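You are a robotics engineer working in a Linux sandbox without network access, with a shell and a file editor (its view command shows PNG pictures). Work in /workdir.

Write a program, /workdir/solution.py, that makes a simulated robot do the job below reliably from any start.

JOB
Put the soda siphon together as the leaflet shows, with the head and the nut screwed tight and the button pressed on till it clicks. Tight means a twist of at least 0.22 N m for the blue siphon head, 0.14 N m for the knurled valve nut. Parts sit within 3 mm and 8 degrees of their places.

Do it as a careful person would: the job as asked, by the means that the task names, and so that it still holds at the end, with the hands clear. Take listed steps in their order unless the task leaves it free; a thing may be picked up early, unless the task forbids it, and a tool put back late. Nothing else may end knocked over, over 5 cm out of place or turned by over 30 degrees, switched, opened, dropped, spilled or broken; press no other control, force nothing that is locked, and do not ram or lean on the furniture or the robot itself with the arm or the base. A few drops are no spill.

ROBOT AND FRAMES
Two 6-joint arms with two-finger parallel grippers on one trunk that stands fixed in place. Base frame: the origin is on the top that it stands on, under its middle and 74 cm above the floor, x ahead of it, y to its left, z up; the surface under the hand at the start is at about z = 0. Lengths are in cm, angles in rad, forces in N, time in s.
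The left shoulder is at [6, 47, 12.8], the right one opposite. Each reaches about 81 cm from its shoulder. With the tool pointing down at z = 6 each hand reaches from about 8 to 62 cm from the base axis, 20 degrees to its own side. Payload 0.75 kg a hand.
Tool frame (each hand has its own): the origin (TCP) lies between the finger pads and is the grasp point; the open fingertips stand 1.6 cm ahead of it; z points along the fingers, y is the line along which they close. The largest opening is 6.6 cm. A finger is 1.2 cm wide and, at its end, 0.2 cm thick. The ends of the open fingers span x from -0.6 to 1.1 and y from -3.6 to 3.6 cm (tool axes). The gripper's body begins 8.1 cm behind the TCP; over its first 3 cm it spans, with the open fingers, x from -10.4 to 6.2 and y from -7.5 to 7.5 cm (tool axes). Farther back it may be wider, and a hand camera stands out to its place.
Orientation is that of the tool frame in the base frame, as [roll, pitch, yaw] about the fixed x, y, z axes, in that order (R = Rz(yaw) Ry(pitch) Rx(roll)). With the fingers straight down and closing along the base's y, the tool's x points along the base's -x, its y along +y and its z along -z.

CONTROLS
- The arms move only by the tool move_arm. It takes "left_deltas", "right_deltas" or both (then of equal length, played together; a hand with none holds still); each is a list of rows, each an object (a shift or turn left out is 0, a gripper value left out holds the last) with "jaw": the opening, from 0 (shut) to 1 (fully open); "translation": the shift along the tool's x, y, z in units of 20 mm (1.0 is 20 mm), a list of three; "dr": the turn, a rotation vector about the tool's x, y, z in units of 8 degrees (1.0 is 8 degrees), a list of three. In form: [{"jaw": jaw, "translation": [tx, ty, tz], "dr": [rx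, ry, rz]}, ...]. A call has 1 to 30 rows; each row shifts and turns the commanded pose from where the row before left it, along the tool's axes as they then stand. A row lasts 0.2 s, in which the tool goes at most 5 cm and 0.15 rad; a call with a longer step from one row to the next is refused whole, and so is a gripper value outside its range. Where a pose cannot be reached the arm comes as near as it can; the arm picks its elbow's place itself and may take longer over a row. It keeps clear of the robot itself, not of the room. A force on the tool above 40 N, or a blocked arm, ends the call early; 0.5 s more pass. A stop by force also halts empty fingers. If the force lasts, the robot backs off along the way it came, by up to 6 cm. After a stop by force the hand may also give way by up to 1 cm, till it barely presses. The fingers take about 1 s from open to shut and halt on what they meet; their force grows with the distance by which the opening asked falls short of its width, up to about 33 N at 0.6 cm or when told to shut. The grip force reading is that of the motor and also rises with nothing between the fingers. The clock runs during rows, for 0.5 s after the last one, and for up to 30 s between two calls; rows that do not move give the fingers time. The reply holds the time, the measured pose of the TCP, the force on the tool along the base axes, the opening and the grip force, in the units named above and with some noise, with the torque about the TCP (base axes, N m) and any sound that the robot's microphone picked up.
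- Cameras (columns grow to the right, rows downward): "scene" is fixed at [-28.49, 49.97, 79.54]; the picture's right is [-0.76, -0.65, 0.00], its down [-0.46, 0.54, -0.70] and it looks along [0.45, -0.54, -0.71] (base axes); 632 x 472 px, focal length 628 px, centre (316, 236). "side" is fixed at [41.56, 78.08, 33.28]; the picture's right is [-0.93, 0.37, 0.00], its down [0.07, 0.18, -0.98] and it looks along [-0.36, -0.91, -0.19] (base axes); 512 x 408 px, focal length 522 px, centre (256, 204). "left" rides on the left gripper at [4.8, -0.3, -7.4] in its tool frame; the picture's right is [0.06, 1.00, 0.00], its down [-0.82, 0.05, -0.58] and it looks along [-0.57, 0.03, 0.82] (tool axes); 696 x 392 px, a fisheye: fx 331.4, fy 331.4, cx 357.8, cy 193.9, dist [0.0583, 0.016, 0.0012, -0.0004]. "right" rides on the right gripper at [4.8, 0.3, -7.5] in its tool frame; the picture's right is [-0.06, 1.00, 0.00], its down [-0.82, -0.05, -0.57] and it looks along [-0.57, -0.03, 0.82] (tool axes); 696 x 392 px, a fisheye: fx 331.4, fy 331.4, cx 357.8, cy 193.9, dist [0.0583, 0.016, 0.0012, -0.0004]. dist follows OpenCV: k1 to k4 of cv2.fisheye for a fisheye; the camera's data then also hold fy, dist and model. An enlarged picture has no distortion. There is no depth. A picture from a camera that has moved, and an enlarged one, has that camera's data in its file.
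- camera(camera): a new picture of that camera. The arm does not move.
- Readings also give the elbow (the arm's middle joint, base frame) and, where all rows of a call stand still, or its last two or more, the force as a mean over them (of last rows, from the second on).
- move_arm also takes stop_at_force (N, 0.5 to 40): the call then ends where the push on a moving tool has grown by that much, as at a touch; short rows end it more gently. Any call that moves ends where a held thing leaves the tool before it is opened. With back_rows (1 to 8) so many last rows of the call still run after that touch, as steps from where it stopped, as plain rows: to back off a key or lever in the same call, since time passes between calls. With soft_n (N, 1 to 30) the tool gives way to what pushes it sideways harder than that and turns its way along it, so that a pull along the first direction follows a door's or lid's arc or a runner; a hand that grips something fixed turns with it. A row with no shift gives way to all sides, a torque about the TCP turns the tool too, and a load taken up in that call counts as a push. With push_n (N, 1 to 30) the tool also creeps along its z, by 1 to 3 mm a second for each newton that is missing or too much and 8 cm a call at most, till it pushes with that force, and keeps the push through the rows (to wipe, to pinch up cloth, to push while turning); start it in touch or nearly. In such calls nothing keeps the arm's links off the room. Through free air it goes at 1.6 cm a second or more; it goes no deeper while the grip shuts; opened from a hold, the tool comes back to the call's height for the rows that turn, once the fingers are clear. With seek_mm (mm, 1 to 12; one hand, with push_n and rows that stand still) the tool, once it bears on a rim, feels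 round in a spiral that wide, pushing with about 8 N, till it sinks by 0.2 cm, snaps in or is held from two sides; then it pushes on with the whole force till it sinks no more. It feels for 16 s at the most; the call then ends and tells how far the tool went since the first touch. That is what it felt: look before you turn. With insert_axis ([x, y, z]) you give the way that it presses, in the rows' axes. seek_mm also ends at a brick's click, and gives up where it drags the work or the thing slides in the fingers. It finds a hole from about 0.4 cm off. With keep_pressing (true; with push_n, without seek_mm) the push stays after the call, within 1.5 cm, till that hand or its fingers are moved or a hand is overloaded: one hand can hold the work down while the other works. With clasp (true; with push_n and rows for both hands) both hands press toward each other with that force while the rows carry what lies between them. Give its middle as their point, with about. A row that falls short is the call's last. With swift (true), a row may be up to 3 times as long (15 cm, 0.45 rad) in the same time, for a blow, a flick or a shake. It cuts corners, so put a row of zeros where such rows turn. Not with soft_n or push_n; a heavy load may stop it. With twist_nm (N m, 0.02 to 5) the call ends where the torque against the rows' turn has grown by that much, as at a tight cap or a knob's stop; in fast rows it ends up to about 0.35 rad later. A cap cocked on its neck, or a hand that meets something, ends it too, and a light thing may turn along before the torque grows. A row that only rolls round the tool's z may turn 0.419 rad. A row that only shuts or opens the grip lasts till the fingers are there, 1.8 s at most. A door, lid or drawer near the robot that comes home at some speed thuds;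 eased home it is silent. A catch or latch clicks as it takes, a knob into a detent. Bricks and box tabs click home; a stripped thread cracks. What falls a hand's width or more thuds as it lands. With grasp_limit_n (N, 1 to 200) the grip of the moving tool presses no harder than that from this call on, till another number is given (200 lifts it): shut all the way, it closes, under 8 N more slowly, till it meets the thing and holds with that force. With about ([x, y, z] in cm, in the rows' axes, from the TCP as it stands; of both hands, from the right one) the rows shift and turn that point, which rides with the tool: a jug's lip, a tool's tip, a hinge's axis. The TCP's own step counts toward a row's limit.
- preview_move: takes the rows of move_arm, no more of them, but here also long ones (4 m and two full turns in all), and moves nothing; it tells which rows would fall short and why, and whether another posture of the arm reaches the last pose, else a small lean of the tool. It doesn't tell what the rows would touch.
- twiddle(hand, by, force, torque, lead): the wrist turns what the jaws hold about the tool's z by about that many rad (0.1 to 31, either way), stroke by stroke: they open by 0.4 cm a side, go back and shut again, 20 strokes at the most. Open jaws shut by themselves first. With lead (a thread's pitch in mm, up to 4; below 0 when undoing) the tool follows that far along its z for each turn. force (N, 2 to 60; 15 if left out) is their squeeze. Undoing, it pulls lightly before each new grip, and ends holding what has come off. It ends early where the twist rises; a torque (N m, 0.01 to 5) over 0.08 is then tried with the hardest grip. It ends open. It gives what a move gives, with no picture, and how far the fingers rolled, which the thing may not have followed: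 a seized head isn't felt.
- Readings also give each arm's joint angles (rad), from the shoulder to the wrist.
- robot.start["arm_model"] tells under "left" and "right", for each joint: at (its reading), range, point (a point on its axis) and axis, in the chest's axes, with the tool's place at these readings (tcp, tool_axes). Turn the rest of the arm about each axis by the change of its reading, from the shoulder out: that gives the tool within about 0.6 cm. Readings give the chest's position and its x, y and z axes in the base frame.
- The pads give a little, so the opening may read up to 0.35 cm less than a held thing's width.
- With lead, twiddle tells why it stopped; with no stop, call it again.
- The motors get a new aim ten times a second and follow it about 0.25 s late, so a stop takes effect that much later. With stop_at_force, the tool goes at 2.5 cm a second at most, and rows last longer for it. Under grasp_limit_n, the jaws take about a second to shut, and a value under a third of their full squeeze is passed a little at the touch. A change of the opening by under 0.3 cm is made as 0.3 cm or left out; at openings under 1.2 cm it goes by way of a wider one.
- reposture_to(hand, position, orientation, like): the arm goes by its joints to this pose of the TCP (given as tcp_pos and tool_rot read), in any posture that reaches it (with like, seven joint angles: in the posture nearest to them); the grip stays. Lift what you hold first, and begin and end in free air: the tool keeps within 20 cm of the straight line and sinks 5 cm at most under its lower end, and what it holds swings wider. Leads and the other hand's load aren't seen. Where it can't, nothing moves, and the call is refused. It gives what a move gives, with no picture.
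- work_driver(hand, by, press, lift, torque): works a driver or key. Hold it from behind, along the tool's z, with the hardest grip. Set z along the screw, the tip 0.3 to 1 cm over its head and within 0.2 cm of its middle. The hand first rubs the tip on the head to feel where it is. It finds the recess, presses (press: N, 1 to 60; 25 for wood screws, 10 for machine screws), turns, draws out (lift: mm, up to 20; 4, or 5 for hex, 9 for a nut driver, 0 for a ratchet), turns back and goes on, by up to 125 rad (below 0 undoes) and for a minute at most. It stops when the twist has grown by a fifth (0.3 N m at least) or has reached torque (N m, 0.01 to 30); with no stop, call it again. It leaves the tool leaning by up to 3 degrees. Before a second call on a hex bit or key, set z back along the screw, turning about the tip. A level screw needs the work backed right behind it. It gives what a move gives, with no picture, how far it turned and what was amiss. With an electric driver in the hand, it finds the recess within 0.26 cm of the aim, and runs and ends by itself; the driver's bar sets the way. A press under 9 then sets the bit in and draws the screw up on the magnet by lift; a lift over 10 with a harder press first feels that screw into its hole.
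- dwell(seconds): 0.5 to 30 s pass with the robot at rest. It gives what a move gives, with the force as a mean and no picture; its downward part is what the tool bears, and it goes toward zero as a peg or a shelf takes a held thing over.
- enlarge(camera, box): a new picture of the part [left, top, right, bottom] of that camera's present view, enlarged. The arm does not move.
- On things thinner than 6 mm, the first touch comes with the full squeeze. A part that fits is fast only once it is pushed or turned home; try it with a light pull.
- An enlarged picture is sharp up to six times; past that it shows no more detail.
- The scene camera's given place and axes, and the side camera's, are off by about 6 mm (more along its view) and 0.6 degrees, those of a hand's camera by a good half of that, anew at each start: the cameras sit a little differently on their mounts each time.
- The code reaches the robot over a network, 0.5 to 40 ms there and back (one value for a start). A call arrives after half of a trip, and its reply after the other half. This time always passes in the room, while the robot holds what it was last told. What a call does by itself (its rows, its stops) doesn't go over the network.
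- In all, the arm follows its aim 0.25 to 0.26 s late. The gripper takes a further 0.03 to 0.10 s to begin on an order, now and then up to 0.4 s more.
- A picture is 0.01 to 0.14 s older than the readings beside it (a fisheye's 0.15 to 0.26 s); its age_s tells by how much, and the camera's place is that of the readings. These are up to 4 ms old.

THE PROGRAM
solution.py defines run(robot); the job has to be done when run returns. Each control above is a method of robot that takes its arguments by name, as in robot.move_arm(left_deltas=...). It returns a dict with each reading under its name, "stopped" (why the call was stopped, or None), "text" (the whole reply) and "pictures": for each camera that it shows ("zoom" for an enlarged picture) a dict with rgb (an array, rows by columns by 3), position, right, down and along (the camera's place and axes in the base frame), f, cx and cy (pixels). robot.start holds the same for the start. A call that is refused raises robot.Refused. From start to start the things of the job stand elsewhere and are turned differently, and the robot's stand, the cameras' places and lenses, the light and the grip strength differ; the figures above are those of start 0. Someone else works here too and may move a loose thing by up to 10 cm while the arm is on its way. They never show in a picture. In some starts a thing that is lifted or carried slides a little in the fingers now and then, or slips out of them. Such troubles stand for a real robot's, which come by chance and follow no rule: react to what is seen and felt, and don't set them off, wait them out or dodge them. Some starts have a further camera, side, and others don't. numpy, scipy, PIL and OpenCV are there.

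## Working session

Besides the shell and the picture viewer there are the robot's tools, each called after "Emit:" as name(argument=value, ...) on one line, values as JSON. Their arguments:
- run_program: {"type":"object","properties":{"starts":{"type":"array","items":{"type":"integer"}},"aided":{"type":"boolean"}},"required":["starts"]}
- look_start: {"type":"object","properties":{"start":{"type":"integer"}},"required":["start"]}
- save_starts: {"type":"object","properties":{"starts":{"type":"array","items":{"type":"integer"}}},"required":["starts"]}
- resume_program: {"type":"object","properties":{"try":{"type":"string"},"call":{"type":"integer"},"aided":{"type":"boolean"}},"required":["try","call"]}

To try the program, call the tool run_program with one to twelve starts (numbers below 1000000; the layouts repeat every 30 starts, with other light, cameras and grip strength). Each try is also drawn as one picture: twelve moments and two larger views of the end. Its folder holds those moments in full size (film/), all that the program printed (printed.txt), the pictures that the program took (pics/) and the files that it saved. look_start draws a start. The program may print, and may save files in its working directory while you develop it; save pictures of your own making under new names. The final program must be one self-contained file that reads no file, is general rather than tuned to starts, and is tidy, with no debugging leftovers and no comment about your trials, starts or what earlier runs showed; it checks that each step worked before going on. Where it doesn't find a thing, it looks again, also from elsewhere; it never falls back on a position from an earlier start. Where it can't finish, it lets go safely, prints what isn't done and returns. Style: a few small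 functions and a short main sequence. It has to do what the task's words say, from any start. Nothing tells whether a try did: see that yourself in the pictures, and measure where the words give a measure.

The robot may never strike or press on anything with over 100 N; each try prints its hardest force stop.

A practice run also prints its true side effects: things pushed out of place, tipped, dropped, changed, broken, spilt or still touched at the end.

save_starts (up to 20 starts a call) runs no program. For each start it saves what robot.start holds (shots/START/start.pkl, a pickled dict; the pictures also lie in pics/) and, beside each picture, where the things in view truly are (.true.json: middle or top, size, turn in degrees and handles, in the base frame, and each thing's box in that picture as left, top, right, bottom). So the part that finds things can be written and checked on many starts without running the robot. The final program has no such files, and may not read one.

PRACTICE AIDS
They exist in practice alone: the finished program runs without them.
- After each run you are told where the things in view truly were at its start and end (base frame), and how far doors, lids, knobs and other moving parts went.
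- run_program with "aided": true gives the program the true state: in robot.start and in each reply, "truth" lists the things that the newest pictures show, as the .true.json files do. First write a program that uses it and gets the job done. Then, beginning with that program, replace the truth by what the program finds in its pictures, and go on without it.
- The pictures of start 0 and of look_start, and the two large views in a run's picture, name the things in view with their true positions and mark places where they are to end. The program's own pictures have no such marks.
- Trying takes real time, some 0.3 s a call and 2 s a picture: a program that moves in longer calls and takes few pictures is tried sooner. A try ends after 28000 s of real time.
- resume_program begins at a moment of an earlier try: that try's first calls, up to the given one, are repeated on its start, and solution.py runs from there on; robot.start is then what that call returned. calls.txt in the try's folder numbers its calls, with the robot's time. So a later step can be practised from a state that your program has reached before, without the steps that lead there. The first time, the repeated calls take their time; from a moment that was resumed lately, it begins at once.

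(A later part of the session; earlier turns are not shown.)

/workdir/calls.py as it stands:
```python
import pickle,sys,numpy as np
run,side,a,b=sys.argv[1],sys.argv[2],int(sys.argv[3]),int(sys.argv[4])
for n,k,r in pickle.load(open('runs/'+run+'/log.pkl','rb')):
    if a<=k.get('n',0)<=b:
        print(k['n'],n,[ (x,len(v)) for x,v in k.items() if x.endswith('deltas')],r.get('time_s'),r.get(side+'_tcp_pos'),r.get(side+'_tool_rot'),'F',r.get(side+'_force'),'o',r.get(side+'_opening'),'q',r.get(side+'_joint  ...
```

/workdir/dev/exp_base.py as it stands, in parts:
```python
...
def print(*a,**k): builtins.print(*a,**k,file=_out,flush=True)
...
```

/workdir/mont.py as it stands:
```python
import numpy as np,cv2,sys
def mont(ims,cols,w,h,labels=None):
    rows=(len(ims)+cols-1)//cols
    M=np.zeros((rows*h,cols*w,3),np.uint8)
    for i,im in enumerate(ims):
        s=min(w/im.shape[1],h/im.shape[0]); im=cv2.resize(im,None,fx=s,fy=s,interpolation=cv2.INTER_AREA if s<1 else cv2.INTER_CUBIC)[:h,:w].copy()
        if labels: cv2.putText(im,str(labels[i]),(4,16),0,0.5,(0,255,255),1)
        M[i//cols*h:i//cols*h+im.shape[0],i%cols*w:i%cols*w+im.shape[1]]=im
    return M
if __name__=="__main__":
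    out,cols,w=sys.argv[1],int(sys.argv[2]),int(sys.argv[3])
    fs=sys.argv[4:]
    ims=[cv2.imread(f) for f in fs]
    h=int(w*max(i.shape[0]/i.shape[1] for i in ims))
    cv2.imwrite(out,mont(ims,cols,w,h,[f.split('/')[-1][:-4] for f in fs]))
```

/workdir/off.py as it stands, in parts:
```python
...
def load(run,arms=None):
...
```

```bash
cd /workdir; cat src/09_fitting.py src/10_main.py; cat dev/harness.py dev/common.py dev/full.py dev/cont.py
```

```text
# ---------------------------------------------------------------- fitting the parts onto the bottle

SIGHT_OFFSETS = {"tube": (0.0, 1.5), "head": (2.9, 3.0), "pin": (1.8, 2.5)}  # how far short of and above the stack
ENTERED = {"tube": 1.8, "seal": 19.1, "head": 17.2, "pin": 20.55, "nut": 22.25, "button": 24.8}  # once lower than this
THREADS = {"head": (16.9, 0.3, 0.22), "nut": (21.87, 0.15, 0.14)}  # height at the thread's start, pitch, twist in N m
TAMPING = {"seal": (1.8, (16, 22, 28)), "head": (1.6, (6,)), "nut": (1.4, (6,)), "button": (0.8, (14, 20, 25, 29))}  # opening, forces to try
TIPS = np.array([0.2, 0.0, 1.6])


def carrying_pose(held, point, heading):
    """The tool's pose that has the part in it upright, with the middle of its underside at a point."""
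    R = pointing(heading, upright_lean(held))
    return point - R @ held.p, R


def measure_stack(bench, blockers):
    """Notes where the top of the stack is, as the main hand sees it from close by."""
    stack = bench.parts["bottle"]
    seen = refit(bench.main.zoom(*focus(stack)), stack, blockers)
    log("stack", P.n, seen.p, seen.p - stack.p, round(seen.quality, 2), terr(seen), [(k, round(v, 2), P.truth[k]["foot_top_z"][0], P.truth[k]["tilt"]) for k, v in list(stack.layers.items())[-1:]], P.truth["bottle"]["yaw"])
    if seen.quality < 0.35:
        find(bench, "bottle")
        raise Trouble("the bottle has been moved")
    stack.p = at_height(seen.p, 0)


def sight(bench, heading):
    """Brings the part in the main hand near the top of the stack, and measures both from that one standpoint."""
    arm, stack = bench.main, bench.parts["bottle"]
    short, above = SIGHT_OFFSETS.get(arm.held.name, (2.8, 3.0))
    bench.travel(arm, *carrying_pose(arm.held, stack.top + above * UP - short * pointing(heading)[:, 0], heading), speed=10)
    (p, R), part = arm.pose, arm.carried
    view = arm.zoom(part.middle, 3 + part.height * 0.7 + part.shape.radius)
    part = fit(view, part, loose([0.2, 0.08, 0.12], [0.015, 0.05, 0], R), [Fingers(arm)], p + R @ PADS)
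    log("held", part.name, P.n, in_hand(part, p, R).p, in_hand(part, p, R).axis, "was", arm.held.p, arm.held.axis, round(part.quality, 2), terr(part))
    arm.held = in_hand(part, p, R)
    measure_stack(bench, [Fingers(arm), part])


def twist(arm, angle, push):
    """Turns the part in the hand clockwise about its axis, along its thread, while pushing on it with this force."""
    (p, R), path = forward(arm.side, arm.goal), [arm.goal]
    p = at_height(p, arm.pose[0][2])
    pivot = p + R @ (arm.held.p * [1, 0, 1])
    pitch = THREADS[arm.held.name][1] if arm.held.name in THREADS else 0.0
    for a in np.linspace(0, angle, int(angle / 0.14) + 2)[1:]:
        T = about_z(-a)
        path.append(inverse(arm.side, pivot + T @ (p - pivot) - pitch * a / (2 * np.pi) * UP, T @ R, path[-1]))
    arm.bear_down(push, path[1:])
    log(f"[{P.n}] twist {angle:.2f} {arm.carried.p} j5 {arm.q[5]:.2f} tilt {np.degrees(np.arccos(-arm.pose[1][2, 2])):.1f} push {push} F {arm.reply[arm.side + '_force']} M {arm.torque:.2f} lag {10.4 * HANDED[arm.side] * (arm.goal[5] - arm.q[5]):.2f} o {arm.opening}")


def lower(bench, point, heading):
    """Lowers the part in the main hand from over a point, with a twist where it catches; tells whether it went in."""
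    arm, name = bench.main, bench.main.held.name
    push = 6 if name == "seal" else 8

    def bears(level):
        return arm.press(push, carrying_pose(arm.held, at_height(point, level), heading)[0][2])

    arm.line(*carrying_pose(arm.held, point + 0.6 * UP, heading), speed=4)
    arm.settle(0.06, 4)
    show(arm, "above")
    if name == "tube" and not bears(point[2] - 1.0):
        arm.line(*carrying_pose(arm.held, at_height(point, SEATS[name] + 1.0), heading), speed=5)
    for angle in (0.4, 0.4, 0):
        if not bears(SEATS[name] - 0.8):
            raise Trouble(f"the {name} finds nothing under it")
        log("bears at %.2f" % arm.carried.p[2], P.truth[name]["foot_top_z"], P.truth[name]["tilt"], T(name) - T("bottle"))
        if arm.carried.p[2] < ENTERED[name]:
            return True
        if angle:
            twist(arm, angle, 7)
    return False


def mate(bench):
    """Sets the part in the main hand into or onto the stack, feeling round for the place if it catches."""
    arm, stack, name = bench.main, bench.parts["bottle"], bench.main.held.name
    heading = bearing(stack.p - SHOULDER[arm.side]) + (2.7 if name in THREADS else 0.4)
    for shift in (0 * UP, *0.15 * circle(UP, 4)[[0, 2, 1, 3]]):
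        sight(bench, heading)
        if lower(bench, stack.top + shift, heading):
            stack.layers[name] = THREADS[name][0] if name in THREADS else min(arm.carried.p[2], ENTERED[name])
            if name in THREADS:
                stroke(bench, name, [])
            return unhand(bench)
        arm.ease_off()
    raise Trouble(f"the {name} does not go on")


def unhand(bench):
    """Lets go of the part on the stack, and notes where that has left the stack and the spout."""
    arm, stack = bench.main, bench.parts["bottle"]
    stack.p = at_height(arm.carried.p, 0)
    if arm.held.name == "head":
        bench.spout = unit(arm.carried.spout * [1, 1, 0])
    let_go(arm, stack.height + 4 - arm.pose[0][2])


def look_down(bench, heading):
    """Brings the empty main hand over the stack, and measures where the stack stands."""
    arm, stack = bench.main, bench.parts["bottle"]
    name = list(stack.layers)[-1]
    top = Part(name, stack.at(stack.layers[name]))
    p, R = grip_pose(top, heading, 0)
    bench.travel(arm, at_height(p, max(p[2] + 5, stack.height + 3)), R)
    measure_stack(bench, [Fingers(arm)])


def stroke(bench, name, drag):
    """Screws the part in the main hand on as far as the wrist turns; tells whether it is tight. Near the end, a
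    firm push keeps the bottle from turning along. `drag` gathers the twist while the thread runs freely."""
    arm, layers, (_, pitch, tight) = bench.main, bench.parts["bottle"].layers, THREADS[name]
    firm, excess = 3 + 50 * tight, 0.0
    arm.ease_off()
    while (room := 2.85 - HANDED[arm.side] * arm.goal[5]) > 0.1 and arm.carried.p[2] > layers[name] - 0.45:
        free = layers[name] - SEATS[name] > 0.5 * pitch
        angle = min(room, 1.25 if free else 0.2 if excess > 0.1 else 0.4)
        twist(arm, angle, 8 if free else firm)
        layers[name] = max(layers[name] - pitch * angle / (2 * np.pi), SEATS[name])
        excess = arm.torque - np.median(drag + [0.08])
        if excess > tight + 0.07 and not free:
            return True
        if excess < 0.1:
            drag.append(arm.torque)
        elif not free:
            firm = min(firm + 1.5, 20)
    return False


def tighten(bench, name):
    """Grips a screw part anew and turns it, till it is tight."""
    arm, stack, drag = bench.main, bench.parts["bottle"], []
    for _ in range(8):
        headings = bearing(stack.p - SHOULDER[arm.side]) + np.arange(2.75, 0, -0.1)
        heading = next(h for h in headings if name != "head" or abs(pointing(h)[:, 1] @ bench.spout) < 0.45)
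        look_down(bench, heading)
        part = Part(name, stack.at(stack.layers[name]), spout=bench.spout if name == "head" else None)
        grip(arm, part, *grip_pose(part, heading, 0))
        tight = stroke(bench, name, drag)
        unhand(bench)
        if tight:
            stack.layers[name] = SEATS[name]
            return
    raise Trouble(f"the {name} does not get tight")


def tamp(bench, name):
    """Presses on the top part with the fingertips, and checks by their height, and the button's click, that it is home."""
    arm, stack = bench.main, bench.parts["bottle"]
    heading = bearing(stack.p - SHOULDER[arm.side]) + 0.4
    look_down(bench, heading)
    R, top = pointing(heading), stack.layers[name] + SHAPES[name].height
    width, forces = TAMPING[name]
    arm.line(stack.at(top + 1.0) - R @ TIPS, R, width=width)
    arm.settle(0.08, 3)
    level = SEATS[name] + SHAPES[name].height + TIPS[2]
    touches = arm.press(7, level - 0.5)
    for force in forces:
        if touches:
            arm.shove(force)
        home = abs(arm.pose[0][2] - level) < 0.25 and (name != "button" or "snap" in arm.heard)
        log("tamp", name, "miss %.2f" % (arm.pose[0][2] - level), P.truth[name]["foot_top_z"], P.truth[name]["tilt"], T(name) - T("bottle"))
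        if home:
            break
    arm.ease_off()
    arm.line(arm.pose[0] + 3 * UP)
    arm.jaws(OPEN)
    if not home:
        raise Trouble(f"the {name} is not home")
    stack.layers[name] = SEATS[name]


def install(bench, name):
    """Does a step of the leaflet. The first is to stand the bottle within easy reach."""
    if name == "bottle":
        bring(bench, name)
    if name not in bench.parts["bottle"].layers:
        if bench.main.held is None:
            fetch(bench, name)
        checkpoint(bench, name + "_held")
        bench.main.heard = ""
        mate(bench)
        checkpoint(bench, name + "_on")
    if name in THREADS:
        tighten(bench, name)
    if name in TAMPING:
        tamp(bench, name)


def free(bench, arm):
    """Empties a hand: notes where a part was lost, leaves one on the stack, or puts it back."""
    stack = bench.parts.get("bottle")
    if arm.held is not None and arm.jaws(0) < 0.25:
        bench.parts[arm.held.name], arm.held = settled(arm.carried), None
    if arm.held is None:
        if arm.opening < OPEN - 0.3:
            let_go(arm, 0.0)
    elif stack is not None and arm.held.name in stack.layers:
        unhand(bench)
    else:
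        put_back(bench, arm)


def recover(bench):
    """Frees the hands after a mishap; a part from the block is kept while it can still be fitted."""
    for arm in bench.arms:
        if arm.held is None or arm.held.name not in IN_BLOCK or arm.opening < 0.25 or not ready(bench, bench.parts["bottle"]):
            free(bench, arm)
    stack = bench.parts["bottle"]
    if "head" not in stack.layers and not ready(bench, stack):
        bring(bench, "bottle")


def persist(bench, name):
    """Fits a part, and tries again after a mishap; tells whether that worked."""
    for attempt in range(6):
        try:
            if attempt:
                recover(bench)
            checkpoint(bench, name + str(attempt))
            install(bench, name)
            return True
        except Trouble as trouble:
            print(trouble)
            log("TROUBLE", P.n, trouble, {k: (v["centre"], v["tilt"]) for k, v in P.truth.items()})
    return False




# ---------------------------------------------------------------- the job

def stand_down(bench):
    """Sets down what a hand still holds, and takes both hands away."""
    for arm in bench.arms:
        try:
            free(bench, arm)
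            bench.park(arm)
        except Trouble as trouble:
            print(trouble)


def run(robot):
    bench, undone = Bench(robot), list(SEATS)
    try:
        survey(bench)
        while undone and persist(bench, undone[0]):
            del undone[0]
    except Trouble as trouble:
        print(trouble)
    stand_down(bench)
    print("Not done: " + ", ".join(undone) if undone else "The siphon is put together.")


# ---- DEV HARNESS
import builtins, pickle, time, traceback
_out = open('out.txt', 'w')
np.set_printoptions(precision=2, suppress=True, linewidth=200)
def log(*a): builtins.print(*a, file=_out, flush=True)
class Proxy:
    def __init__(s, robot):
        s._r = robot; s.start = robot.start; s.Refused = robot.Refused; s.log = [('start', {}, dict(robot.start))]; s.n = 0; s.truth = {}; s.t = 0
        s._t(robot.start)
    def _t(s, r):
        for t in r.get('truth') or []: s.truth[t['name'].split()[-1]] = t
        s.t = r.get('time_s', s.t)
    def __getattr__(s, name):
        f = getattr(s._r, name)
        def g(**k):
            s.n += 1
            try: r = f(**k)
            except s.Refused as e:
                log(f'[{s.n}] REFUSED', name, e); raise
            r2 = dict(r)
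            if r.get('pictures'): r2['pictures'] = {c: {a: b for a, b in p.items() if a != 'rgb'} for c, p in r['pictures'].items()}
            s.log.append((name, dict(k, n=s.n), r2)); s._t(r)
            if r.get('heard'): log(f'[{s.n}] HEARD', r['heard'])
            if r.get('stopped'): log(f'[{s.n}] STOPPED', r['stopped'])
            return r
        return g
job=run
def run(robot):
    global P
    P = Proxy(robot); t0 = time.time()
    try: experiment(P)
    except Exception: log(traceback.format_exc()); builtins.print(traceback.format_exc()[-600:])
    finally:
        pickle.dump(P.log, open('log.pkl', 'wb')); log('wall %.0f s cpu %.0f s' % (time.time() - t0, time.process_time()))
def show(arm, tag=''):
    p, R = arm.pose; pg, Rg = forward(arm.side, arm.goal)
    log(f'[{P.n}]', tag, 'p', p, 'e', p - pg, 'er', np.degrees(turn_vector(R @ Rg.T)), 'lag', np.round((arm.aim - arm.q) * 1000).astype(int), 'F', arm.reply[arm.side + '_force'], 'M', arm.reply[arm.side + '_moment'], 'o', arm.opening, arm.reply[arm.side + '_gripper_force'])
import base64, zlib
def T(name): return np.array(P.truth[name]['centre'],float)
def terr(part):
    t=P.truth.get(part.name)
    if t is None: return ''
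    c=np.array(t['centre'],float)
    return 'terr %s tilt %s'%(part.at(part.shape.height/2)-c,t['tilt'])
def checkpoint(bench,tag):
    st=dict(parts={k:(p.name,p.p,p.axis,p.layers,p.spout) for k,p in bench.parts.items()},fixtures=np.float32(bench.fixtures),main=bench.arms.index(bench.main),
      arms=[dict(offsets=a.offsets,mount=a.mount,way=a.way,load=a.load,wall=a.wall,goal=a.goal,aim=a.aim,wood=a.wood,unhidden=np.uint8(a.unhidden),
         source=None if a.source is None else ((a.source[0].name,a.source[0].p,a.source[0].axis,a.source[0].layers,a.source[0].spout),a.source[1]),held=None if a.held is None else (a.held.name,a.held.p,a.held.axis,a.held.layers,a.held.spout)) for a in bench.arms],extra={k:v for k,v in bench.__dict__.items() if k not in('arms','main','helper','fixtures','parts')})
    n=P.n+globals().get('N0',0)
    open(f'ck_{tag}.txt','w').write(f'N0={n}\nCK='+repr(base64.b64encode(zlib.compress(pickle.dumps(st))).decode())+'\n')
    log('CHECKPOINT',tag,'call',n,'t',P.t)
def restore(robot):
    st=pickle.loads(zlib.decompress(base64.b64decode(CK)))
    b=Bench(robot)
    b.parts={k:Part(*v) for k,v in st['parts'].items()}; b.fixtures=np.float64(st['fixtures']); b.main=b.arms[st['main']]; b.helper=b.other(b.main); b.__dict__.update(st['extra'])
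    for a,d in zip(b.arms,st['arms']):
        a.__dict__.update(d); a.unhidden=np.float32(a.unhidden); a.held=None if d['held'] is None else Part(*d['held']); a.source=d.get('source') and (Part(*d['source'][0]),d['source'][1]); a.look()
    return b
def experiment(robot): job(robot)
def experiment(robot):
    b=restore(robot)
    L=b.parts['bottle'].layers
    for name in SEATS:
        if name not in L or name==list(L)[-1] and (L[name]!=SEATS[name] and name!='tube' or name=='bottle' and b.main.held is None):
            if not persist(b,name): break
    stand_down(b)
```

```bash
cd /workdir; ls runs | tail -12; ls runs/025_start64; for r in 64 65 68; do echo == $r; grep -E "twist|CHECKPOINT|tamp|HEARD|STOPPED|TROUBLE" runs/025_start$r/out.txt | awk '/CHECKPOINT head_held/,0' | cut -c1-170 | awk '{print}' | grep -E "twist|CHECKPOINT|tamp|HEARD" | sed -e 's/tilt/t/' | awk 'NR<200' | grep -vE "push 8 " | cut -c1-150; done
```

```text
022_start60
022_start61
022_start62
022_start63
023_start60
024_start60
025_start64
025_start65
025_start66
025_start67
025_start68
025_start69
calls.txt
ck_bottle0.txt
ck_button0.txt
ck_button_held.txt
ck_button_on.txt
ck_head0.txt
ck_head_held.txt
ck_head_on.txt
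ck_nut0.txt
ck_nut_held.txt
ck_nut_on.txt
ck_pin0.txt
ck_pin_held.txt
ck_pin_on.txt
ck_seal0.txt
ck_seal_held.txt
ck_seal_on.txt
ck_tube0.txt
ck_tube_held.txt
ck_tube_on.txt
film
film.png
log.pkl
out.txt
pics
printed.txt
solution.py
== 64
CHECKPOINT head_held call 236 t 371.4
CHECKPOINT head_on call 264 t 413.1
[307] twist 0.40 [25.42 25.59 16.04] j5 1.12 t 0.2 push 14.0 F [6.6, -6.6, 17.0] M 0.05 lag 0.12 o 4.68
[308] twist 0.40 [25.42 25.6  16.02] j5 0.72 t 0.4 push 14.0 F [2.7, -3.9, 14.3] M 0.07 lag 0.05 o 4.68
[309] twist 0.40 [25.42 25.62 16.  ] j5 0.32 t 0.3 push 14.0 F [5.0, -4.7, 18.1] M 0.09 lag 0.05 o 4.68
[310] twist 0.40 [25.43 25.63 15.96] j5 -0.08 t 0.4 push 14.0 F [5.9, -4.7, 21.0] M 0.09 lag 0.08 o 4.68
[311] twist 0.40 [25.44 25.65 15.93] j5 -0.48 t 0.5 push 14.0 F [6.9, -6.8, 22.2] M 0.08 lag 0.10 o 4.68
[312] twist 0.40 [25.44 25.65 15.91] j5 -0.88 t 0.4 push 14.0 F [5.6, -4.8, 19.3] M 0.06 lag 0.09 o 4.68
[313] twist 0.40 [25.29 25.64 15.82] j5 -1.27 t 0.4 push 14.0 F [0.6, -4.8, 16.7] M 0.28 lag 0.22 o 4.68
[314] twist 0.20 [25.17 25.8  15.66] j5 -1.47 t 0.3 push 15.5 F [0.5, -3.2, 16.6] M 0.30 lag 0.25 o 4.68
[315] twist 0.20 [25.16 25.92 15.5 ] j5 -1.66 t 0.4 push 17.0 F [1.2, -3.4, 24.1] M 0.44 lag 0.34 o 4.68
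tamp head miss -0.02 [16.0, 22.6] 0 [ 1.   1.4 10.5]
CHECKPOINT pin0 call 333 t 536.2
CHECKPOINT pin_held call 346 t 555.9
CHECKPOINT pin_on call 364 t 579.5
CHECKPOINT nut0 call 364 t 579.5
CHECKPOINT nut_held call 403 t 651.0
[419] twist 0.40 [24.98 26.01 22.16] j5 2.30 t 0.8 push 7 F [-1.4, 0.0, 0.0] M 0.02 lag 0.10 o 3.05
CHECKPOINT nut_on call 432 t 691.9
[480] twist 0.40 [24.69 25.95 21.39] j5 1.12 t 0.2 push 10.0 F [6.7, -5.8, 17.9] M 0.07 lag 0.12 o 3.0
[481] twist 0.40 [24.71 25.92 21.37] j5 0.71 t 0.1 push 10.0 F [3.1, -3.2, 10.4] M 0.04 lag 0.09 o 3.0
[482] twist 0.40 [24.64 25.94 21.29] j5 0.33 t 0.1 push 10.0 F [6.6, -8.8, 17.7] M 0.25 lag 0.31 o 3.0
[483] twist 0.20 [24.58 25.98 21.22] j5 0.13 t 0.3 push 11.5 F [2.1, -3.6, 16.0] M 0.26 lag 0.23 o 3.0
[484] twist 0.20 [24.55 26.04 21.14] j5 -0.07 t 0.5 push 13.0 F [3.6, -5.5, 19.5] M 0.30 lag 0.29 o 3.0
tamp nut miss 0.00 [21.4, 23.1] 0 [ 0.   0.  13.5]
CHECKPOINT button0 call 502 t 811.5
CHECKPOINT button_held call 544 t 874.5
CHECKPOINT button_on call 561 t 897.3
[570] HEARD snap
tamp button miss -0.00 [23.9, 25.5] 1 [-0.1  0.1 15.9]
== 65
CHECKPOINT head_held call 236 t 384.3
[253] twist 0.40 [ 27.35 -25.25  17.55] j5 -2.32 t 1.3 push 7 F [1.7, 5.5, 10.5] M 0.18 lag 0.14 o 4.66
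[255] twist 0.40 [ 27.5  -25.38  17.5 ] j5 -1.93 t 1.1 push 7 F [6.3, 9.7, 15.0] M 0.15 lag 0.18 o 4.66
[272] twist 0.40 [ 27.39 -25.11  17.52] j5 -2.33 t 2.1 push 7 F [9.6, 12.9, 16.9] M 0.20 lag 0.17 o 4.66
[274] twist 0.40 [ 27.47 -25.17  17.51] j5 -1.94 t 2.0 push 7 F [8.9, 11.9, 17.2] M 0.15 lag 0.17 o 4.66
CHECKPOINT head_on call 305 t 465.7
[346] twist 0.40 [ 27.61 -26.64  16.03] j5 0.69 t 0.3 push 14.0 F [9.8, 3.2, 21.6] M 0.09 lag 0.09 o 4.77
[347] twist 0.40 [ 27.62 -26.73  15.98] j5 1.09 t 0.5 push 14.0 F [10.1, 1.8, 21.8] M 0.11 lag 0.06 o 4.77
[348] twist 0.40 [ 27.58 -26.76  15.96] j5 1.49 t 0.6 push 14.0 F [9.1, 4.9, 23.8] M 0.15 lag 0.12 o 4.77
[349] twist 0.40 [ 27.55 -26.77  15.93] j5 1.89 t 0.6 push 14.0 F [8.6, 3.3, 24.4] M 0.14 lag 0.08 o 4.77
[350] twist 0.40 [ 27.49 -26.77  15.89] j5 2.29 t 0.5 push 14.0 F [7.3, 0.6, 22.3] M 0.11 lag 0.09 o 4.77
[351] twist 0.40 [ 27.43 -26.79  15.86] j5 2.69 t 0.5 push 14.0 F [7.4, 2.0, 22.5] M 0.12 lag 0.08 o 4.77
[352] twist 0.15 [ 27.42 -26.78  15.84] j5 2.84 t 0.5 push 14.0 F [8.5, 2.7, 24.8] M 0.19 lag 0.11 o 4.77
[366] twist 0.40 [ 27.36 -26.68  15.92] j5 -2.36 t 0.5 push 14.0 F [10.0, 7.4, 22.1] M 0.15 lag 0.07 o 4.68
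[367] twist 0.40 [ 27.29 -26.81  15.86] j5 -1.98 t 0.6 push 14.0 F [8.6, 6.0, 23.9] M 0.42 lag 0.33 o 4.68
tamp head miss 0.01 [16.0, 22.6] 0 [ 1.8 -0.2 10.5]
CHECKPOINT pin0 call 386 t 608.3
CHECKPOINT pin_held call 399 t 625.1
CHECKPOINT pin_on call 421 t 651.3
CHECKPOINT nut0 call 421 t 651.3
CHECKPOINT nut1 call 428 t 659.5
CHECKPOINT nut_held call 446 t 698.0
CHECKPOINT nut_on call 478 t 744.8
[518] twist 0.40 [ 27.14 -27.38  21.43] j5 -2.35 t 0.3 push 10.0 F [7.1, 4.8, 18.5] M 0.06 lag 0.11 o 3.01
[519] twist 0.40 [ 27.14 -27.36  21.42] j5 -1.95 t 0.5 push 10.0 F [8.2, 5.7, 19.0] M 0.04 lag 0.07 o 3.01
[520] twist 0.40 [ 27.14 -27.36  21.41] j5 -1.55 t 0.5 push 10.0 F [5.5, 3.8, 14.6] M 0.04 lag 0.08 o 3.01
[521] twist 0.40 [ 27.14 -27.36  21.4 ] j5 -1.15 t 0.4 push 10.0 F [4.4, 3.5, 14.8] M 0.05 lag 0.11 o 3.01
[522] twist 0.40 [ 27.01 -27.49  21.38] j5 -0.75 t 0.3 push 10.0 F [5.2, 2.4, 16.9] M 0.15 lag 0.13 o 3.01
[523] twist 0.20 [ 27.02 -27.5   21.37] j5 -0.56 t 0.3 push 11.5 F [5.1, 3.2, 17.5] M 0.20 lag 0.21 o 3.01
[524] twist 0.20 [ 27.03 -27.55  21.36] j5 -0.37 t 0.4 push 13.0 F [4.2, 2.5, 17.2] M 0.30 lag 0.32 o 3.01
tamp nut miss 0.04 [21.4, 23.1] 0 [ 0.   0.  13.5]
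CHECKPOINT button0 call 540 t 854.2
CHECKPOINT button1 call 548 t 865.0
CHECKPOINT button_held call 595 t 939.7
CHECKPOINT button_on call 614 t 962.9
tamp button miss 0.12 [23.9, 25.6] 1 [ 0.  -0.1 16. ]
[625] HEARD snap
tamp button miss 0.04 [23.9, 25.6] 1 [-0.1 -0.1 15.9]
== 68
CHECKPOINT head_held call 317 t 476.8
CHECKPOINT head2 call 322 t 484.4
CHECKPOINT head_held call 339 t 510.2
CHECKPOINT head_on call 367 t 550.4
[408] twist 0.40 [ 7.05 18.16 15.96] j5 1.13 t 0.6 push 14.0 F [2.0, -13.8, 23.2] M 0.05 lag 0.17 o 4.7
[409] twist 0.40 [ 7.07 18.19 15.92] j5 0.72 t 0.6 push 14.0 F [1.2, -13.7, 23.1] M 0.01 lag 0.12 o 4.7
[410] twist 0.40 [ 7.12 18.23 15.91] j5 0.32 t 0.6 push 14.0 F [1.1, -9.7, 22.0] M 0.04 lag 0.10 o 4.66
[411] twist 0.40 [ 7.15 18.24 15.87] j5 -0.08 t 0.6 push 14.0 F [2.3, -9.2, 20.8] M 0.09 lag 0.17 o 4.66
[412] twist 0.40 [ 7.2  18.25 15.85] j5 -0.48 t 0.5 push 14.0 F [2.0, -9.1, 20.7] M 0.05 lag 0.13 o 4.66
[413] twist 0.40 [ 7.22 18.25 15.83] j5 -0.89 t 0.5 push 14.0 F [2.6, -12.4, 22.1] M 0.06 lag 0.10 o 4.66
[414] twist 0.40 [ 7.08 18.24 15.77] j5 -1.29 t 0.4 push 14.0 F [-0.3, -3.9, 15.5] M 0.06 lag 0.06 o 4.66
[415] twist 0.40 [ 7.   18.42 15.57] j5 -1.67 t 0.2 push 14.0 F [0.4, -1.7, 16.1] M 0.32 lag 0.30 o 4.66
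[416] twist 0.20 [ 6.95 18.44 15.43] j5 -1.86 t 0.2 push 15.5 F [0.2, -7.3, 22.0] M 0.39 lag 0.33 o 4.66
tamp head miss -0.05 [16.0, 22.6] 0 [ 1.8  0.1 10.5]
CHECKPOINT pin0 call 432 t 669.5
CHECKPOINT pin_held call 446 t 687.1
CHECKPOINT pin_on call 465 t 710.5
CHECKPOINT nut0 call 465 t 710.5
CHECKPOINT nut_held call 478 t 732.1
[498] twist 0.40 [ 6.55 18.78 22.35] j5 2.30 t 0.6 push 7 F [1.1, -0.7, 11.8] M 0.05 lag 0.06 o 3.0
[500] twist 0.40 [ 6.71 18.75 22.22] j5 1.90 t 0.5 push 7 F [0.3, -2.8, 6.1] M 0.02 lag 0.07 o 3.0
CHECKPOINT nut_on call 511 t 779.3
[556] twist 0.40 [ 6.14 18.59 21.41] j5 1.12 t 0.3 push 10.0 F [0.6, -6.6, 13.4] M 0.03 lag 0.14 o 3.07
[557] twist 0.40 [ 6.15 18.59 21.4 ] j5 0.71 t 0.2 push 10.0 F [1.2, -13.0, 21.4] M 0.09 lag 0.12 o 3.07
[558] twist 0.40 [ 6.18 18.57 21.39] j5 0.31 t 0.2 push 10.0 F [-1.0, -13.8, 20.4] M 0.09 lag 0.10 o 3.07
[559] twist 0.40 [ 6.18 18.58 21.38] j5 -0.09 t 0.1 push 10.0 F [0.3, -13.3, 20.0] M 0.10 lag 0.15 o 3.07
[560] twist 0.40 [ 6.08 18.72 21.32] j5 -0.48 t 0.3 push 10.0 F [-0.3, -2.9, 12.8] M 0.18 lag 0.20 o 3.07
[561] twist 0.20 [ 6.11 18.81 21.28] j5 -0.68 t 0.5 push 11.5 F [-0.1, -2.7, 12.8] M 0.20 lag 0.18 o 3.07
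[562] twist 0.20 [ 6.13 18.9  21.17] j5 -0.88 t 0.6 push 13.0 F [0.7, -3.8, 16.9] M 0.22 lag 0.26 o 3.07
[563] twist 0.20 [ 6.19 18.93 21.02] j5 -1.07 t 0.6 push 14.5 F [0.7, -4.3, 19.5] M 0.30 lag 0.29 o 3.03
tamp nut miss -0.04 [21.4, 23.1] 0 [ 0.   0.  13.5]
CHECKPOINT button0 call 582 t 901.3
CHECKPOINT button_held call 596 t 922.5
CHECKPOINT button_on call 613 t 944.6
[624] HEARD snap
tamp button miss -0.06 [23.8, 25.6] 2 [ 0.   0.1 15.9]
```

```bash
cd /workdir; grep -H "STOPPED" runs/02[2-5]*/out.txt | cut -c1-140; echo; grep -E "CHECKPOINT|STOPPED|HEARD|TROUBLE|^move|lifted|\] put" runs/025_start68/out.txt | cut -c1-220 | head -60
```

```text
runs/022_start62/out.txt:[465] STOPPED stopped in row 7 (right hand): the force on the tool passed its limit at 40 N (the readings are from 
runs/025_start66/out.txt:[189] STOPPED stopped in row 1 (right hand): the held thing left the tool; the commanded pose is now the measured o
runs/025_start67/out.txt:[168] STOPPED stopped in row 2 (left hand): the held thing left the tool; the commanded pose is now the measured on
runs/025_start67/out.txt:[195] STOPPED stopped in row 4 (left hand): the held thing left the tool; the commanded pose is now the measured on
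runs/025_start68/out.txt:[147] STOPPED stopped in row 2 (left hand): the held thing left the tool; the commanded pose is now the measured on
runs/025_start68/out.txt:[174] STOPPED stopped in row 3 (left hand): the held thing left the tool; the commanded pose is now the measured on
runs/025_start68/out.txt:[247] STOPPED stopped in row 7 (right hand): the held thing left the tool; the commanded pose is now the measured o
runs/025_start68/out.txt:[318] STOPPED stopped in row 6 (left hand): the held thing left the tool; the commanded pose is now the measured on

CHECKPOINT bottle0 call 58 t 110.7
move bottle left (np.float64(-1.0072054773049661), 0) [ 8.  18.  17.2] [-1.5  29.07 17.2   0.    0.  ]
[74] lifted p [28.9  11.1  20.06] e [ 0.16  0.02 -0.14] er [ 0.26 -0.08  0.25] lag [ -2 -50 -21   1   4   1] F [-0.4, 0.8, -14.2] M [-0.41, -0.12, 0.0] o 3.44 33.0
[79] put p [ 7.87 18.   17.07] e [-0.13 -0.   -0.05] er [0.14 0.06 0.17] lag [ 0 -1  1  2 -6 -3] F [0.0, -0.5, 5.9] M [0.46, -0.06, -0.07] o 3.44 32.9
CHECKPOINT tube0 call 86 t 158.9
[99] lifted p [21.29 32.69 25.36] e [ 0.1  -0.05  0.03] er [-0.07  0.32  0.45] lag [  3  -2 -10  -2   2   1] F [-5.9, 5.5, -10.8] M [-0.28, -0.3, 0.01] o 1.04 33.3
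CHECKPOINT tube_held call 99 t 175.4
CHECKPOINT tube_on call 118 t 200.6
CHECKPOINT seal0 call 118 t 200.6
[134] lifted p [35.39 27.35  4.6 ] e [ 0.08  0.12 -0.08] er [-0.02 -0.03  0.37] lag [  1 -33 -17  -3   8   1] F [-1.1, 1.5, -10.1] M [-0.26, -0.33, 0.08] o 2.66 5.0
CHECKPOINT seal_held call 134 t 221.7
[147] STOPPED stopped in row 2 (left hand): the held thing left the tool; the commanded pose is now the measured one
TROUBLE 147 the left arm was stopped: stopped in row 2 (left hand): the held thing left the tool; the commanded pose is now the measured one {'bottle': ([7.5, 17.5, 8.8], 0), 'tube': ([7.5, 17.4, 10.3], 0), 'seal': ([7.5
[156] put p [35.42 27.31  1.8 ] e [ 0.12 -0.04  0.31] er [ 0.15 -0.14  0.03] lag [ -4   1   9   8 -16  -8] F [3.8, -3.0, 16.8] M [0.29, 0.58, -0.1] o 2.7 32.5
CHECKPOINT seal1 call 159 t 259.4
[174] STOPPED stopped in row 3 (left hand): the held thing left the tool; the commanded pose is now the measured one
TROUBLE 174 the left arm was stopped: stopped in row 3 (left hand): the held thing left the tool; the commanded pose is now the measured one {'bottle': ([7.5, 17.5, 8.8], 0), 'tube': ([7.5, 17.5, 10.3], 0), 'seal': ([34.
CHECKPOINT seal2 call 177 t 279.4
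[194] lifted p [35.3  27.04  4.63] e [-0.01 -0.05 -0.05] er [0.01 0.05 0.06] lag [  2 -34 -15  -3   5   1] F [-2.8, 0.6, -10.7] M [-0.31, -0.34, 0.01] o 2.66 2.7
CHECKPOINT seal_held call 194 t 298.4
CHECKPOINT seal_on call 214 t 322.7
CHECKPOINT head0 call 232 t 340.8
move head right (np.float64(0.7868511151957112), 0) [21.35 -1.71  3.7 ] [ 1.24 47.83  3.7  -0.48  0.  ]
[247] STOPPED stopped in row 7 (right hand): the held thing left the tool; the commanded pose is now the measured one
TROUBLE 247 the right arm was stopped: stopped in row 7 (right hand): the held thing left the tool; the commanded pose is now the measured one {'bottle': ([7.5, 17.5, 8.8], 0), 'tube': ([7.4, 17.5, 10.3], 0), 'seal': ([7
CHECKPOINT head1 call 251 t 370.6
move head right (np.float64(0.8300819209636829), 0) [21.37 -1.69  3.63] [ 1.24 47.85  3.63 -0.48  0.  ]
[266] lifted p [ 20.4  -15.1    6.32] e [-0.15  0.03 -0.13] er [-0.22  0.23  0.08] lag [  0 -36 -15   1   3   3] F [0.0, -1.1, -11.7] M [0.4, -0.11, 0.02] o 4.66 32.9
[274] put p [21.44 -1.58  3.39] e [0.07 0.11 0.11] er [ 0.13 -0.34  0.36] lag [  2  -6 -12   2  -5  -1] F [-5.3, -15.1, 1.4] M [-0.42, 0.07, -0.03] o 4.66 32.8
move head right (np.float64(-2.3934263631833717), -0.72) [20.75 -2.39  2.38] [ 1.25 46.99  2.38  1.02  0.92]
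[293] lifted p [21.04 -2.28  6.15] e [ 0.04 -0.03 -0.27] er [-0.44  0.31 -0.42] lag [ -3 -41 -10 -11   0   4] F [-0.1, -1.0, -11.8] M [0.28, 0.1, 0.33] o 4.74 32.6
[299] put p [20.9  -2.34  2.62] e [0.15 0.05 0.35] er [ 0.51 -0.3   0.14] lag [ 6  1  4  4 -6  0] F [5.9, 2.1, 6.3] M [0.02, 0.32, 0.35] o 4.74 33.1
[317] lifted p [20.95 -2.09  5.06] e [ 0.05  0.07 -0.27] er [ 0.29  0.03 -0.  ] lag [ -3 -48 -17   4   6  -3] F [-0.8, 1.3, -9.2] M [-0.41, -0.07, 0.05] o 4.07 33.0
CHECKPOINT head_held call 317 t 476.8
[318] STOPPED stopped in row 6 (left hand): the held thing left the tool; the commanded pose is now the measured one
TROUBLE 318 the left arm was stopped: stopped in row 6 (left hand): the held thing left the tool; the commanded pose is now the measured one {'bottle': ([7.5, 17.5, 8.8], 0), 'tube': ([7.4, 17.5, 10.3], 0), 'seal': ([7.4
CHECKPOINT head2 call 322 t 484.4
[339] lifted p [19.69 -0.17  5.04] e [-0.03  0.   -0.27] er [ 0.46  0.02 -0.09] lag [  2 -50 -11  -1   1   3] F [-0.1, 1.6, -10.2] M [-0.43, -0.05, 0.0] o 4.74 32.4
CHECKPOINT head_held call 339 t 510.2
CHECKPOINT head_on call 367 t 550.4
CHECKPOINT pin0 call 432 t 669.5
[446] lifted p [21.37 26.31 11.67] e [ 0.04 -0.08 -0.01] er [ 0.04 -0.18 -0.24] lag [  1 -26 -14   0   6   4] F [-1.4, 0.5, -10.8] M [-0.28, -0.3, 0.02] o 0.48 33.1
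CHECKPOINT pin_held call 446 t 687.1
CHECKPOINT pin_on call 465 t 710.5
CHECKPOINT nut0 call 465 t 710.5
[478] lifted p [33.17 -1.24  4.79] e [ 0.01 -0.06 -0.33] er [ 0.39  0.08 -0.03] lag [  2 -57  -5  -1   0   3] F [-2.3, 3.9, -9.8] M [-0.33, -0.22, 0.02] o 3.03 33.0
CHECKPOINT nut_held call 478 t 732.1
CHECKPOINT nut_on call 511 t 779.3
CHECKPOINT button0 call 582 t 901.3
[596] lifted p [10.45  4.02  4.79] e [ 0.    0.01 -0.04] er [0.34 0.17 0.49] lag [ -2 -41 -11   0  -2  -3] F [-1.1, 2.6, -10.0] M [-0.4, -0.14, 0.02] o 2.44 33.0
CHECKPOINT button_held call 596 t 922.5
CHECKPOINT button_on call 613 t 944.6
[624] HEARD snap
```

```bash
cd /workdir; cat off.py t7.py t14.py; python3 - <<'E'
import json
t=json.load(open('/workdir/shots/9/pics/000_scene.true.json'))
print(json.dumps(t)[:2500])
E
```

```text
# offline helpers
import glob,pickle,sys,time,json,os
for f in sorted(glob.glob('/workdir/src/[01]*.py')): exec(compile(open(f).read(),f,'exec'))
np.set_printoptions(precision=2,suppress=True,linewidth=200)
from mont import mont
class FakeArm(Arm):
    def __init__(s,side):
        s.heard="";s.side=side;s.offsets=np.zeros(6);s.mount=np.zeros(6);s.aim=s.goal=np.zeros(6);s.load=0;s.held=None;s.wall=54.5;s.way=np.zeros(6)
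def load(run,arms=None):
    "all pictures of a run as Views (attribute n = call number)"
    log=pickle.load(open(run+'/log.pkl','rb'));arms=arms or [FakeArm('left'),FakeArm('right')];views=[];truth={};files=[f for f in sorted(glob.glob(run+'/pics/*.png'),key=lambda f:int(os.path.basename(f).split('_')[0])) if not os.path.basename(f).startswith('000_')]
    files=files[len(files)-sum(n in('camera','enlarge') for n,_,_ in log):]
    for i,(name,k,r) in enumerate(log):
        if 'left_tcp_pos' in r:
            for a in arms: a.note(r)
        for t in r.get('truth') or []: truth[t['name'].split()[-1]]=t
        if name in('camera','enlarge'):
            c='zoom' if name=='enlarge' else k['camera'];p=dict(r['pictures'][c])
            f=files.pop(0);assert f.endswith(c+'.png'),(f,c)
            if 'rgb' not in p: p['rgb']=cv2.imread(f)[...,::-1].copy()
            arm={'left':arms[0],'right':arms[1]}.get(k['camera'])
            v=View(p,arm);v.n=k.get('n',i);v.file=f;v.cam=k['camera'];v.truth=dict(truth);v.opening=arm.opening if arm else None;views.append(v)
    return arms,views,truth
def draw(v,parts,blockers=(),im=None,col=(0,255,0)):
    im=np.ascontiguousarray(np.clip(255*(v.rgb[...,::-1]/255.)**.8,0,255).astype(np.uint8)) if im is None else im
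    for p in parts:
        pts,_=p.edges(v,[b for b in list(blockers)+list(parts) if b is not p])
        for u in v.project(pts): cv2.circle(im,(int(round(u[0]*4)),int(round(u[1]*4))),5,col,-1,cv2.LINE_AA,2)
    return im
def calarms(f):
    d={};exec(open(f).read(),d);arms=[FakeArm('left'),FakeArm('right')]
    for a,(o,m) in zip(arms,d['CAL']): a.offsets=np.array(o);a.mount=np.array(m)
    return arms
def loadcal(run):
    arms=[FakeArm('left'),FakeArm('right')]
    cal=eval([l for l in open(run+'/out.txt') if l.startswith('CAL')][0][4:])
    for a,(o,m) in zip(arms,cal): a.offsets=np.array(o);a.mount=np.array(m)
    return load(run,arms)
import base64,zlib
def ck(f):
    d={};exec(open(f).read(),d);return pickle.loads(zlib.decompress(base64.b64decode(d['CK'])))
def loadck(run,f=None):
    st=ck(f or sorted(glob.glob(run+'/ck_*.txt'))[0]);arms=[FakeArm('left'),FakeArm('right')]
    for a,d in zip(arms,st['arms']): a.offsets,a.mount,a.wood,a.unhidden=d['offsets'],d['mount'],d['wood'],np.float32(d['unhidden'])
    return load(run,arms)
class VF(Fingers):
    def __init__(s,v): (s.p,s.R),s.opening=v.tool,v.opening
def log(*a): print(*a,end=' ')
def bench_of(f):
    st=ck(f);b=Bench.__new__(Bench);b.arms=[FakeArm('left'),FakeArm('right')];b.slack=0
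    b.parts={k:Part(*v) for k,v in st['parts'].items()}; b.fixtures=np.float64(st['fixtures']); b.main=b.arms[st['main']]; b.helper=b.other(b.main); b.__dict__.update(st['extra'])
    for a,d in zip(b.arms,st['arms']): a.__dict__.update(d); a.held=None if d['held'] is None else Part(*d['held'])
    return b
# offline planning test
from off import *
def log(*a): print(*a)
for run in sorted(glob.glob('runs/012_*')):
  arms,views,truth=loadcal(run)
  for k in (0,1): learn_colours(arms[k],views[8*k:8*k+8])
  b=Bench.__new__(Bench); b.arms=arms; b.parts={}; b.slack=0; [spot(b,views,n) for n in LOOKS]
  tube,pin=b.parts['tube'].p,b.parts['pin'].p
  b.fixtures=np.vstack([MAST, PLINTHS, leaflet_balls(views), balls_along(at_height(tube, 2), at_height(pin, 2), 3.4)])
  b.main,b.helper=sorted(b.arms, key=lambda arm: apart(SHOULDER[arm.side], tube)); b.main.wall=np.inf
  ax=about_z(np.radians(truth['head']['yaw']-92))@about_y(1.83)@UP
  b.parts['head']=Part('head',at_height(b.parts['head'].p-2.8*ax,3.1),ax,spout=unit(np.cross(UP,ax)))
  t0=time.time();s=run[-2:]
  def do(name,arm,grip,pose):
      part=b.parts[name]; gp=grip_pose(part,*grip); held=in_hand(part,*gp)
      arm.goal=PARK; route(arm,gp[0]-standoff(part)*gp[1][:,2],gp[1],b.balls(),14)
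      del b.parts[name]; arm.goal=inverse(arm.side,gp[0]+3*UP,gp[1]); arm.held=held
      path=route(arm,pose[0]+3*UP,pose[1],b.balls(),10); arm.held=None
      zmax=max(held.moved(*forward(arm.side,q)[::-1]).lowest for q in path or [arm.goal])
      part=held.moved(pose[1],pose[0]); b.parts[name]=part if part.tilt>.5 else Part(name,at_height(part.p,0),UP,None,part.spout)
      return f" {name[:4]}:{'M' if arm is b.main else 'H'}{grip[1]:.1f}>({part.p[0]:.0f},{part.p[1]:.0f}){'L' if part.tilt>.5 else ''}z{zmax:.0f}"
  try:
    for name in SEATS:
      for _ in range(4):
        part=b.parts[name]
        if not viewpoints(b,focus(part)[0]): s+=' NOVIEW'
        if ready(b,part): break
        s+=do(name,*best_move(b,part))
      else: s+=' FAIL'
      if name=='bottle': s+=' r%.0f'%apart(part.p,SHOULDER[b.main.side]); continue
      b.parts['bottle'].layers[name]=SEATS[name]; del b.parts[name]
  except Trouble as e: s+=' '+str(e)
  print(s,'| %.0fs'%(time.time()-t0),flush=True)
from off import *
arms,views,truth=loadck('runs/025_start65')
st=ck('runs/025_start65/ck_nut0.txt');parts={k:Part(*v) for k,v in st['parts'].items()}
ims=[]
for v in views:
    if 425<=v.n<=433:
        im=draw(v,[]);lab=str(v.n)
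        if not v.fisheye:
            place={426:[11.5,6,.85],427:[11.5,6,0],428:[-.9,3.6,0],432:[-2.47,3.06,1.59],433:[11.13,5.86,0]}[v.n]
            oth=[VF(v)]+[p for k,p in parts.items() if k!='nut']
            fits=[refit(v,g,oth,.7,.2) for g in resting_poses(parts['nut'],np.array(place))]
            print(v.n,[(round(f.quality,2),len(f.edges(v,oth)[0])) for f in fits])
            im=draw(v,[max(fits,key=lambda f:f.quality)],oth)
        ims.append(im)
cv2.imwrite('v/a.png',mont(ims,4,400,400))
{"time_s": 0.0, "things": [{"name": "steel siphon bottle", "centre": [8.9, 10.2, 8.8], "size": [9.6, 9.4, 17.5], "yaw": 88.0, "tilt": 0, "foot_top_z": [0.0, 17.5], "box": [295, 313, 350, 397]}, {"name": "dip tube", "centre": [21.0, 32.2, 9.2], "size": [2.9, 2.9, 17.6], "yaw": -90.0, "tilt": 0, "foot_top_z": [0.4, 18.0], "box": [167, 386, 194, 432]}, {"name": "red neck seal", "centre": [21.5, 18.6, 0.5], "size": [3.0, 3.0, 0.9], "yaw": -153.0, "tilt": 0, "foot_top_z": [0.0, 0.9], "box": [232, 366, 248, 383]}, {"name": "brass valve pin", "centre": [21.0, 25.8, 6.4], "size": [1.1, 1.1, 4.7], "yaw": -90.0, "tilt": 0, "foot_top_z": [4.0, 8.7], "box": [210, 385, 218, 400]}, {"name": "blue siphon head", "centre": [28.0, 9.5, 1.6], "size": [8.4, 4.9, 6.6], "yaw": -85.0, "tilt": 105, "foot_top_z": [-2.8, 6.1], "box": [215, 305, 255, 339]}, {"name": "knurled valve nut", "centre": [18.6, 5.7, 0.9], "size": [3.2, 3.2, 1.7], "yaw": 35.0, "tilt": 0, "foot_top_z": [0.0, 1.7], "box": [283, 321, 300, 338]}, {"name": "red thumb button", "centre": [15.7, -4.1, 0.8], "size": [2.6, 2.6, 1.6], "yaw": 11.0, "tilt": 0, "foot_top_z": [0.0, 1.7], "box": [324, 294, 336, 308]}]}
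```

```bash
cd /workdir; grep -E "TROUBLE" runs/025_start68/out.txt | cut -c130-520; echo; python3 calls.py runs/025_start68 left 130 148 | cut -c1-200; echo;  python3 calls.py runs/025_start68 left 315 320 | cut -c1-200; python3 calls.py runs/025_start68 right 244 249 | cut -c1-200; grep -E "TROUBLE|lifted" runs/025_start67/out.txt | cut -c1-420 | head
```

```text
easured one {'bottle': ([7.5, 17.5, 8.8], 0), 'tube': ([7.5, 17.4, 10.3], 0), 'seal': ([7.5, 17.4, 19.3], 1), 'pin': ([21.0, 25.8, 6.4], 0), 'head': ([17.8, -19.2, 1.6], 105), 'nut': ([32.5, -1.9, 0.9], 0), 'button': ([9.7, 3.4, 0.8], 0), 'leaflet': ([47.6, 1.6, 13.3], 0)}
easured one {'bottle': ([7.5, 17.5, 8.8], 0), 'tube': ([7.5, 17.5, 10.3], 0), 'seal': ([34.9, 26.4, 0.5], 0), 'pin': ([21.0, 25.8, 6.4], 0), 'head': ([17.8, -19.2, 1.6], 105), 'nut': ([32.5, -1.9, 0.9], 0), 'button': ([9.7, 3.4, 0.8], 0), 'leaflet': ([47.6, 1.6, 13.3], 0)}
 measured one {'bottle': ([7.5, 17.5, 8.8], 0), 'tube': ([7.4, 17.5, 10.3], 0), 'seal': ([7.4, 17.6, 18.4], 0), 'pin': ([21.0, 25.8, 6.4], 0), 'head': ([19.7, -18.2, 1.7], 106), 'nut': ([32.5, -1.9, 0.9], 0), 'button': ([9.7, 3.4, 0.8], 0), 'leaflet': ([47.6, 1.6, 13.3], 0)}
easured one {'bottle': ([7.5, 17.5, 8.8], 0), 'tube': ([7.4, 17.5, 10.3], 0), 'seal': ([7.4, 17.6, 18.4], 0), 'pin': ([21.0, 25.8, 6.4], 0), 'head': ([17.3, -1.3, 3.3], 0), 'nut': ([32.5, -1.9, 0.9], 0), 'button': ([9.7, 3.4, 0.8], 0), 'leaflet': ([47.6, 1.6, 13.3], 0)}


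[73] lifted p [15.89  7.24 20.07] e [ 0.04 -0.13 -0.1 ] er [ 0.09 -0.27  0.08] lag [  1 -48 -19   2   6   0] F [0.8, -1.0, -14.3] M [-0.31, -0.23, -0.01] o 3.2 28.9
[98] lifted p [21.27 31.87 25.25] e [-0.15 -0.08  0.01] er [-0.14  0.1  -0.29] lag [ -1   6 -17   0   4   4] F [-4.2, 7.5, -9.2] M [-0.27, -0.21, -0.07] o 1.05 28.8
[137] lifted p [38.33 24.4   4.82] e [ 0.17  0.16 -0.02] er [ 0.1  -0.15 -0.07] lag [  1 -34 -14  -1   4   9] F [-1.4, 0.1, -10.1] M [-0.2, -0.29, 0.1] o 2.72 4.1
[159] lifted p [27.36 16.62  4.7 ] e [-0.03 -0.13  0.01] er [0.22 0.13 0.15] lag [  1 -38  -8   3  -3  -2] F [0.2, 0.9, -9.2] M [-0.26, -0.27, -0.03] o 2.69 5.6
TROUBLE 168 the left arm was stopped: stopped in row 2 (left hand): the held thing left the tool; the commanded pose is now the measured one {'bottle': ([6.1, 16.9, 8.8], 0), 'tube': ([6.1, 16.9, 10.3], 0), 'seal': ([6.1, 17.0, 19.3], 5), 'pin': ([21.0, 25.8, 6.4], 0), 'head': ([25.9, -15.0, 1.6], 105), 'nut': ([3.0, -12.9, 0.9], 0), 'button': ([21.1, -30.7, 0.8], 0), 'leaflet': ([45.1, -1.9, 13.3], 0)}
TROUBLE 195 the left arm was stopped: stopped in row 4 (left hand): the held thing left the tool; the commanded pose is now the measured one {'bottle': ([6.1, 16.9, 8.8], 0), 'tube': ([6.1, 16.9, 10.3], 0), 'seal': ([26.9, 17.1, 2.3], 0), 'pin': ([21.0, 25.8, 6.4], 0), 'head': ([25.9, -15.0, 1.6], 105), 'nut': ([3.0, -12.9, 0.9], 0), 'button': ([21.1, -30.7, 0.8], 0), 'leaflet': ([45.1, -1.9, 13.3], 0)}
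[221] lifted p [27.37 16.66  4.65] e [-0.06 -0.14 -0.01] er [ 0.1  -0.09  0.13] lag [ -1 -36 -12   6   3  -5] F [-0.6, 1.5, -9.4] M [-0.3, -0.18, -0.02] o 2.58 0.1
TROUBLE 256 the seal is not home {'bottle': ([6.1, 16.9, 8.8], 0), 'tube': ([6.1, 16.8, 10.3], 0), 'seal': ([26.8, 17.0, 0.5], 0), 'pin': ([21.0, 25.8, 6.4], 0), 'head': ([25.9, -15.0, 1.6], 105), 'nut': ([3.0, -12.9, 0.9], 0), 'button': ([21.1, -30.7, 0.8], 0), 'leaflet': ([45.1, -1.9, 13.3], 0)}
TROUBLE 267 the seal is not home {'bottle': ([6.1, 16.9, 8.8], 0), 'tube': ([6.1, 16.8, 10.3], 0), 'seal': ([26.8, 17.0, 0.5], 0), 'pin': ([21.0, 25.8, 6.4], 0), 'head': ([25.9, -15.0, 1.6], 105), 'nut': ([3.0, -12.9, 0.9], 0), 'button': ([21.1, -30.7, 0.8], 0), 'leaflet': ([45.1, -1.9, 13.3], 0)}
TROUBLE 281 the seal is not home {'bottle': ([6.1, 16.9, 8.8], 0), 'tube': ([6.1, 16.8, 10.3], 0), 'seal': ([26.8, 17.0, 0.5], 0), 'pin': ([21.0, 25.8, 6.4], 0), 'head': ([25.9, -15.0, 1.6], 105), 'nut': ([3.0, -12.9, 0.9], 0), 'button': ([21.1, -30.7, 0.8], 0), 'leaflet': ([45.1, -1.9, 13.3], 0)}Traceback (most recent call last):
  File "/workdir/calls.py", line 3, in <module>
    for n,k,r in pickle.load(open('runs/'+run+'/log.pkl','rb')):
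                             ~~~~^^^^^^^^^^^^^^^^^^^^^^^^^^^^^
FileNotFoundError: [Errno 2] No such file or directory: 'runs/runs/025_start68/log.pkl'
Traceback (most recent call last):
  File "/workdir/calls.py", line 3, in <module>
    for n,k,r in pickle.load(open('runs/'+run+'/log.pkl','rb')):
                             ~~~~^^^^^^^^^^^^^^^^^^^^^^^^^^^^^
FileNotFoundError: [Errno 2] No such file or directory: 'runs/runs/025_start68/log.pkl'
Traceback (most recent call last):
  File "/workdir/calls.py", line 3, in <module>
    for n,k,r in pickle.load(open('runs/'+run+'/log.pkl','rb')):
                             ~~~~^^^^^^^^^^^^^^^^^^^^^^^^^^^^^
FileNotFoundError: [Errno 2] No such file or directory: 'runs/runs/025_start68/log.pkl'
```

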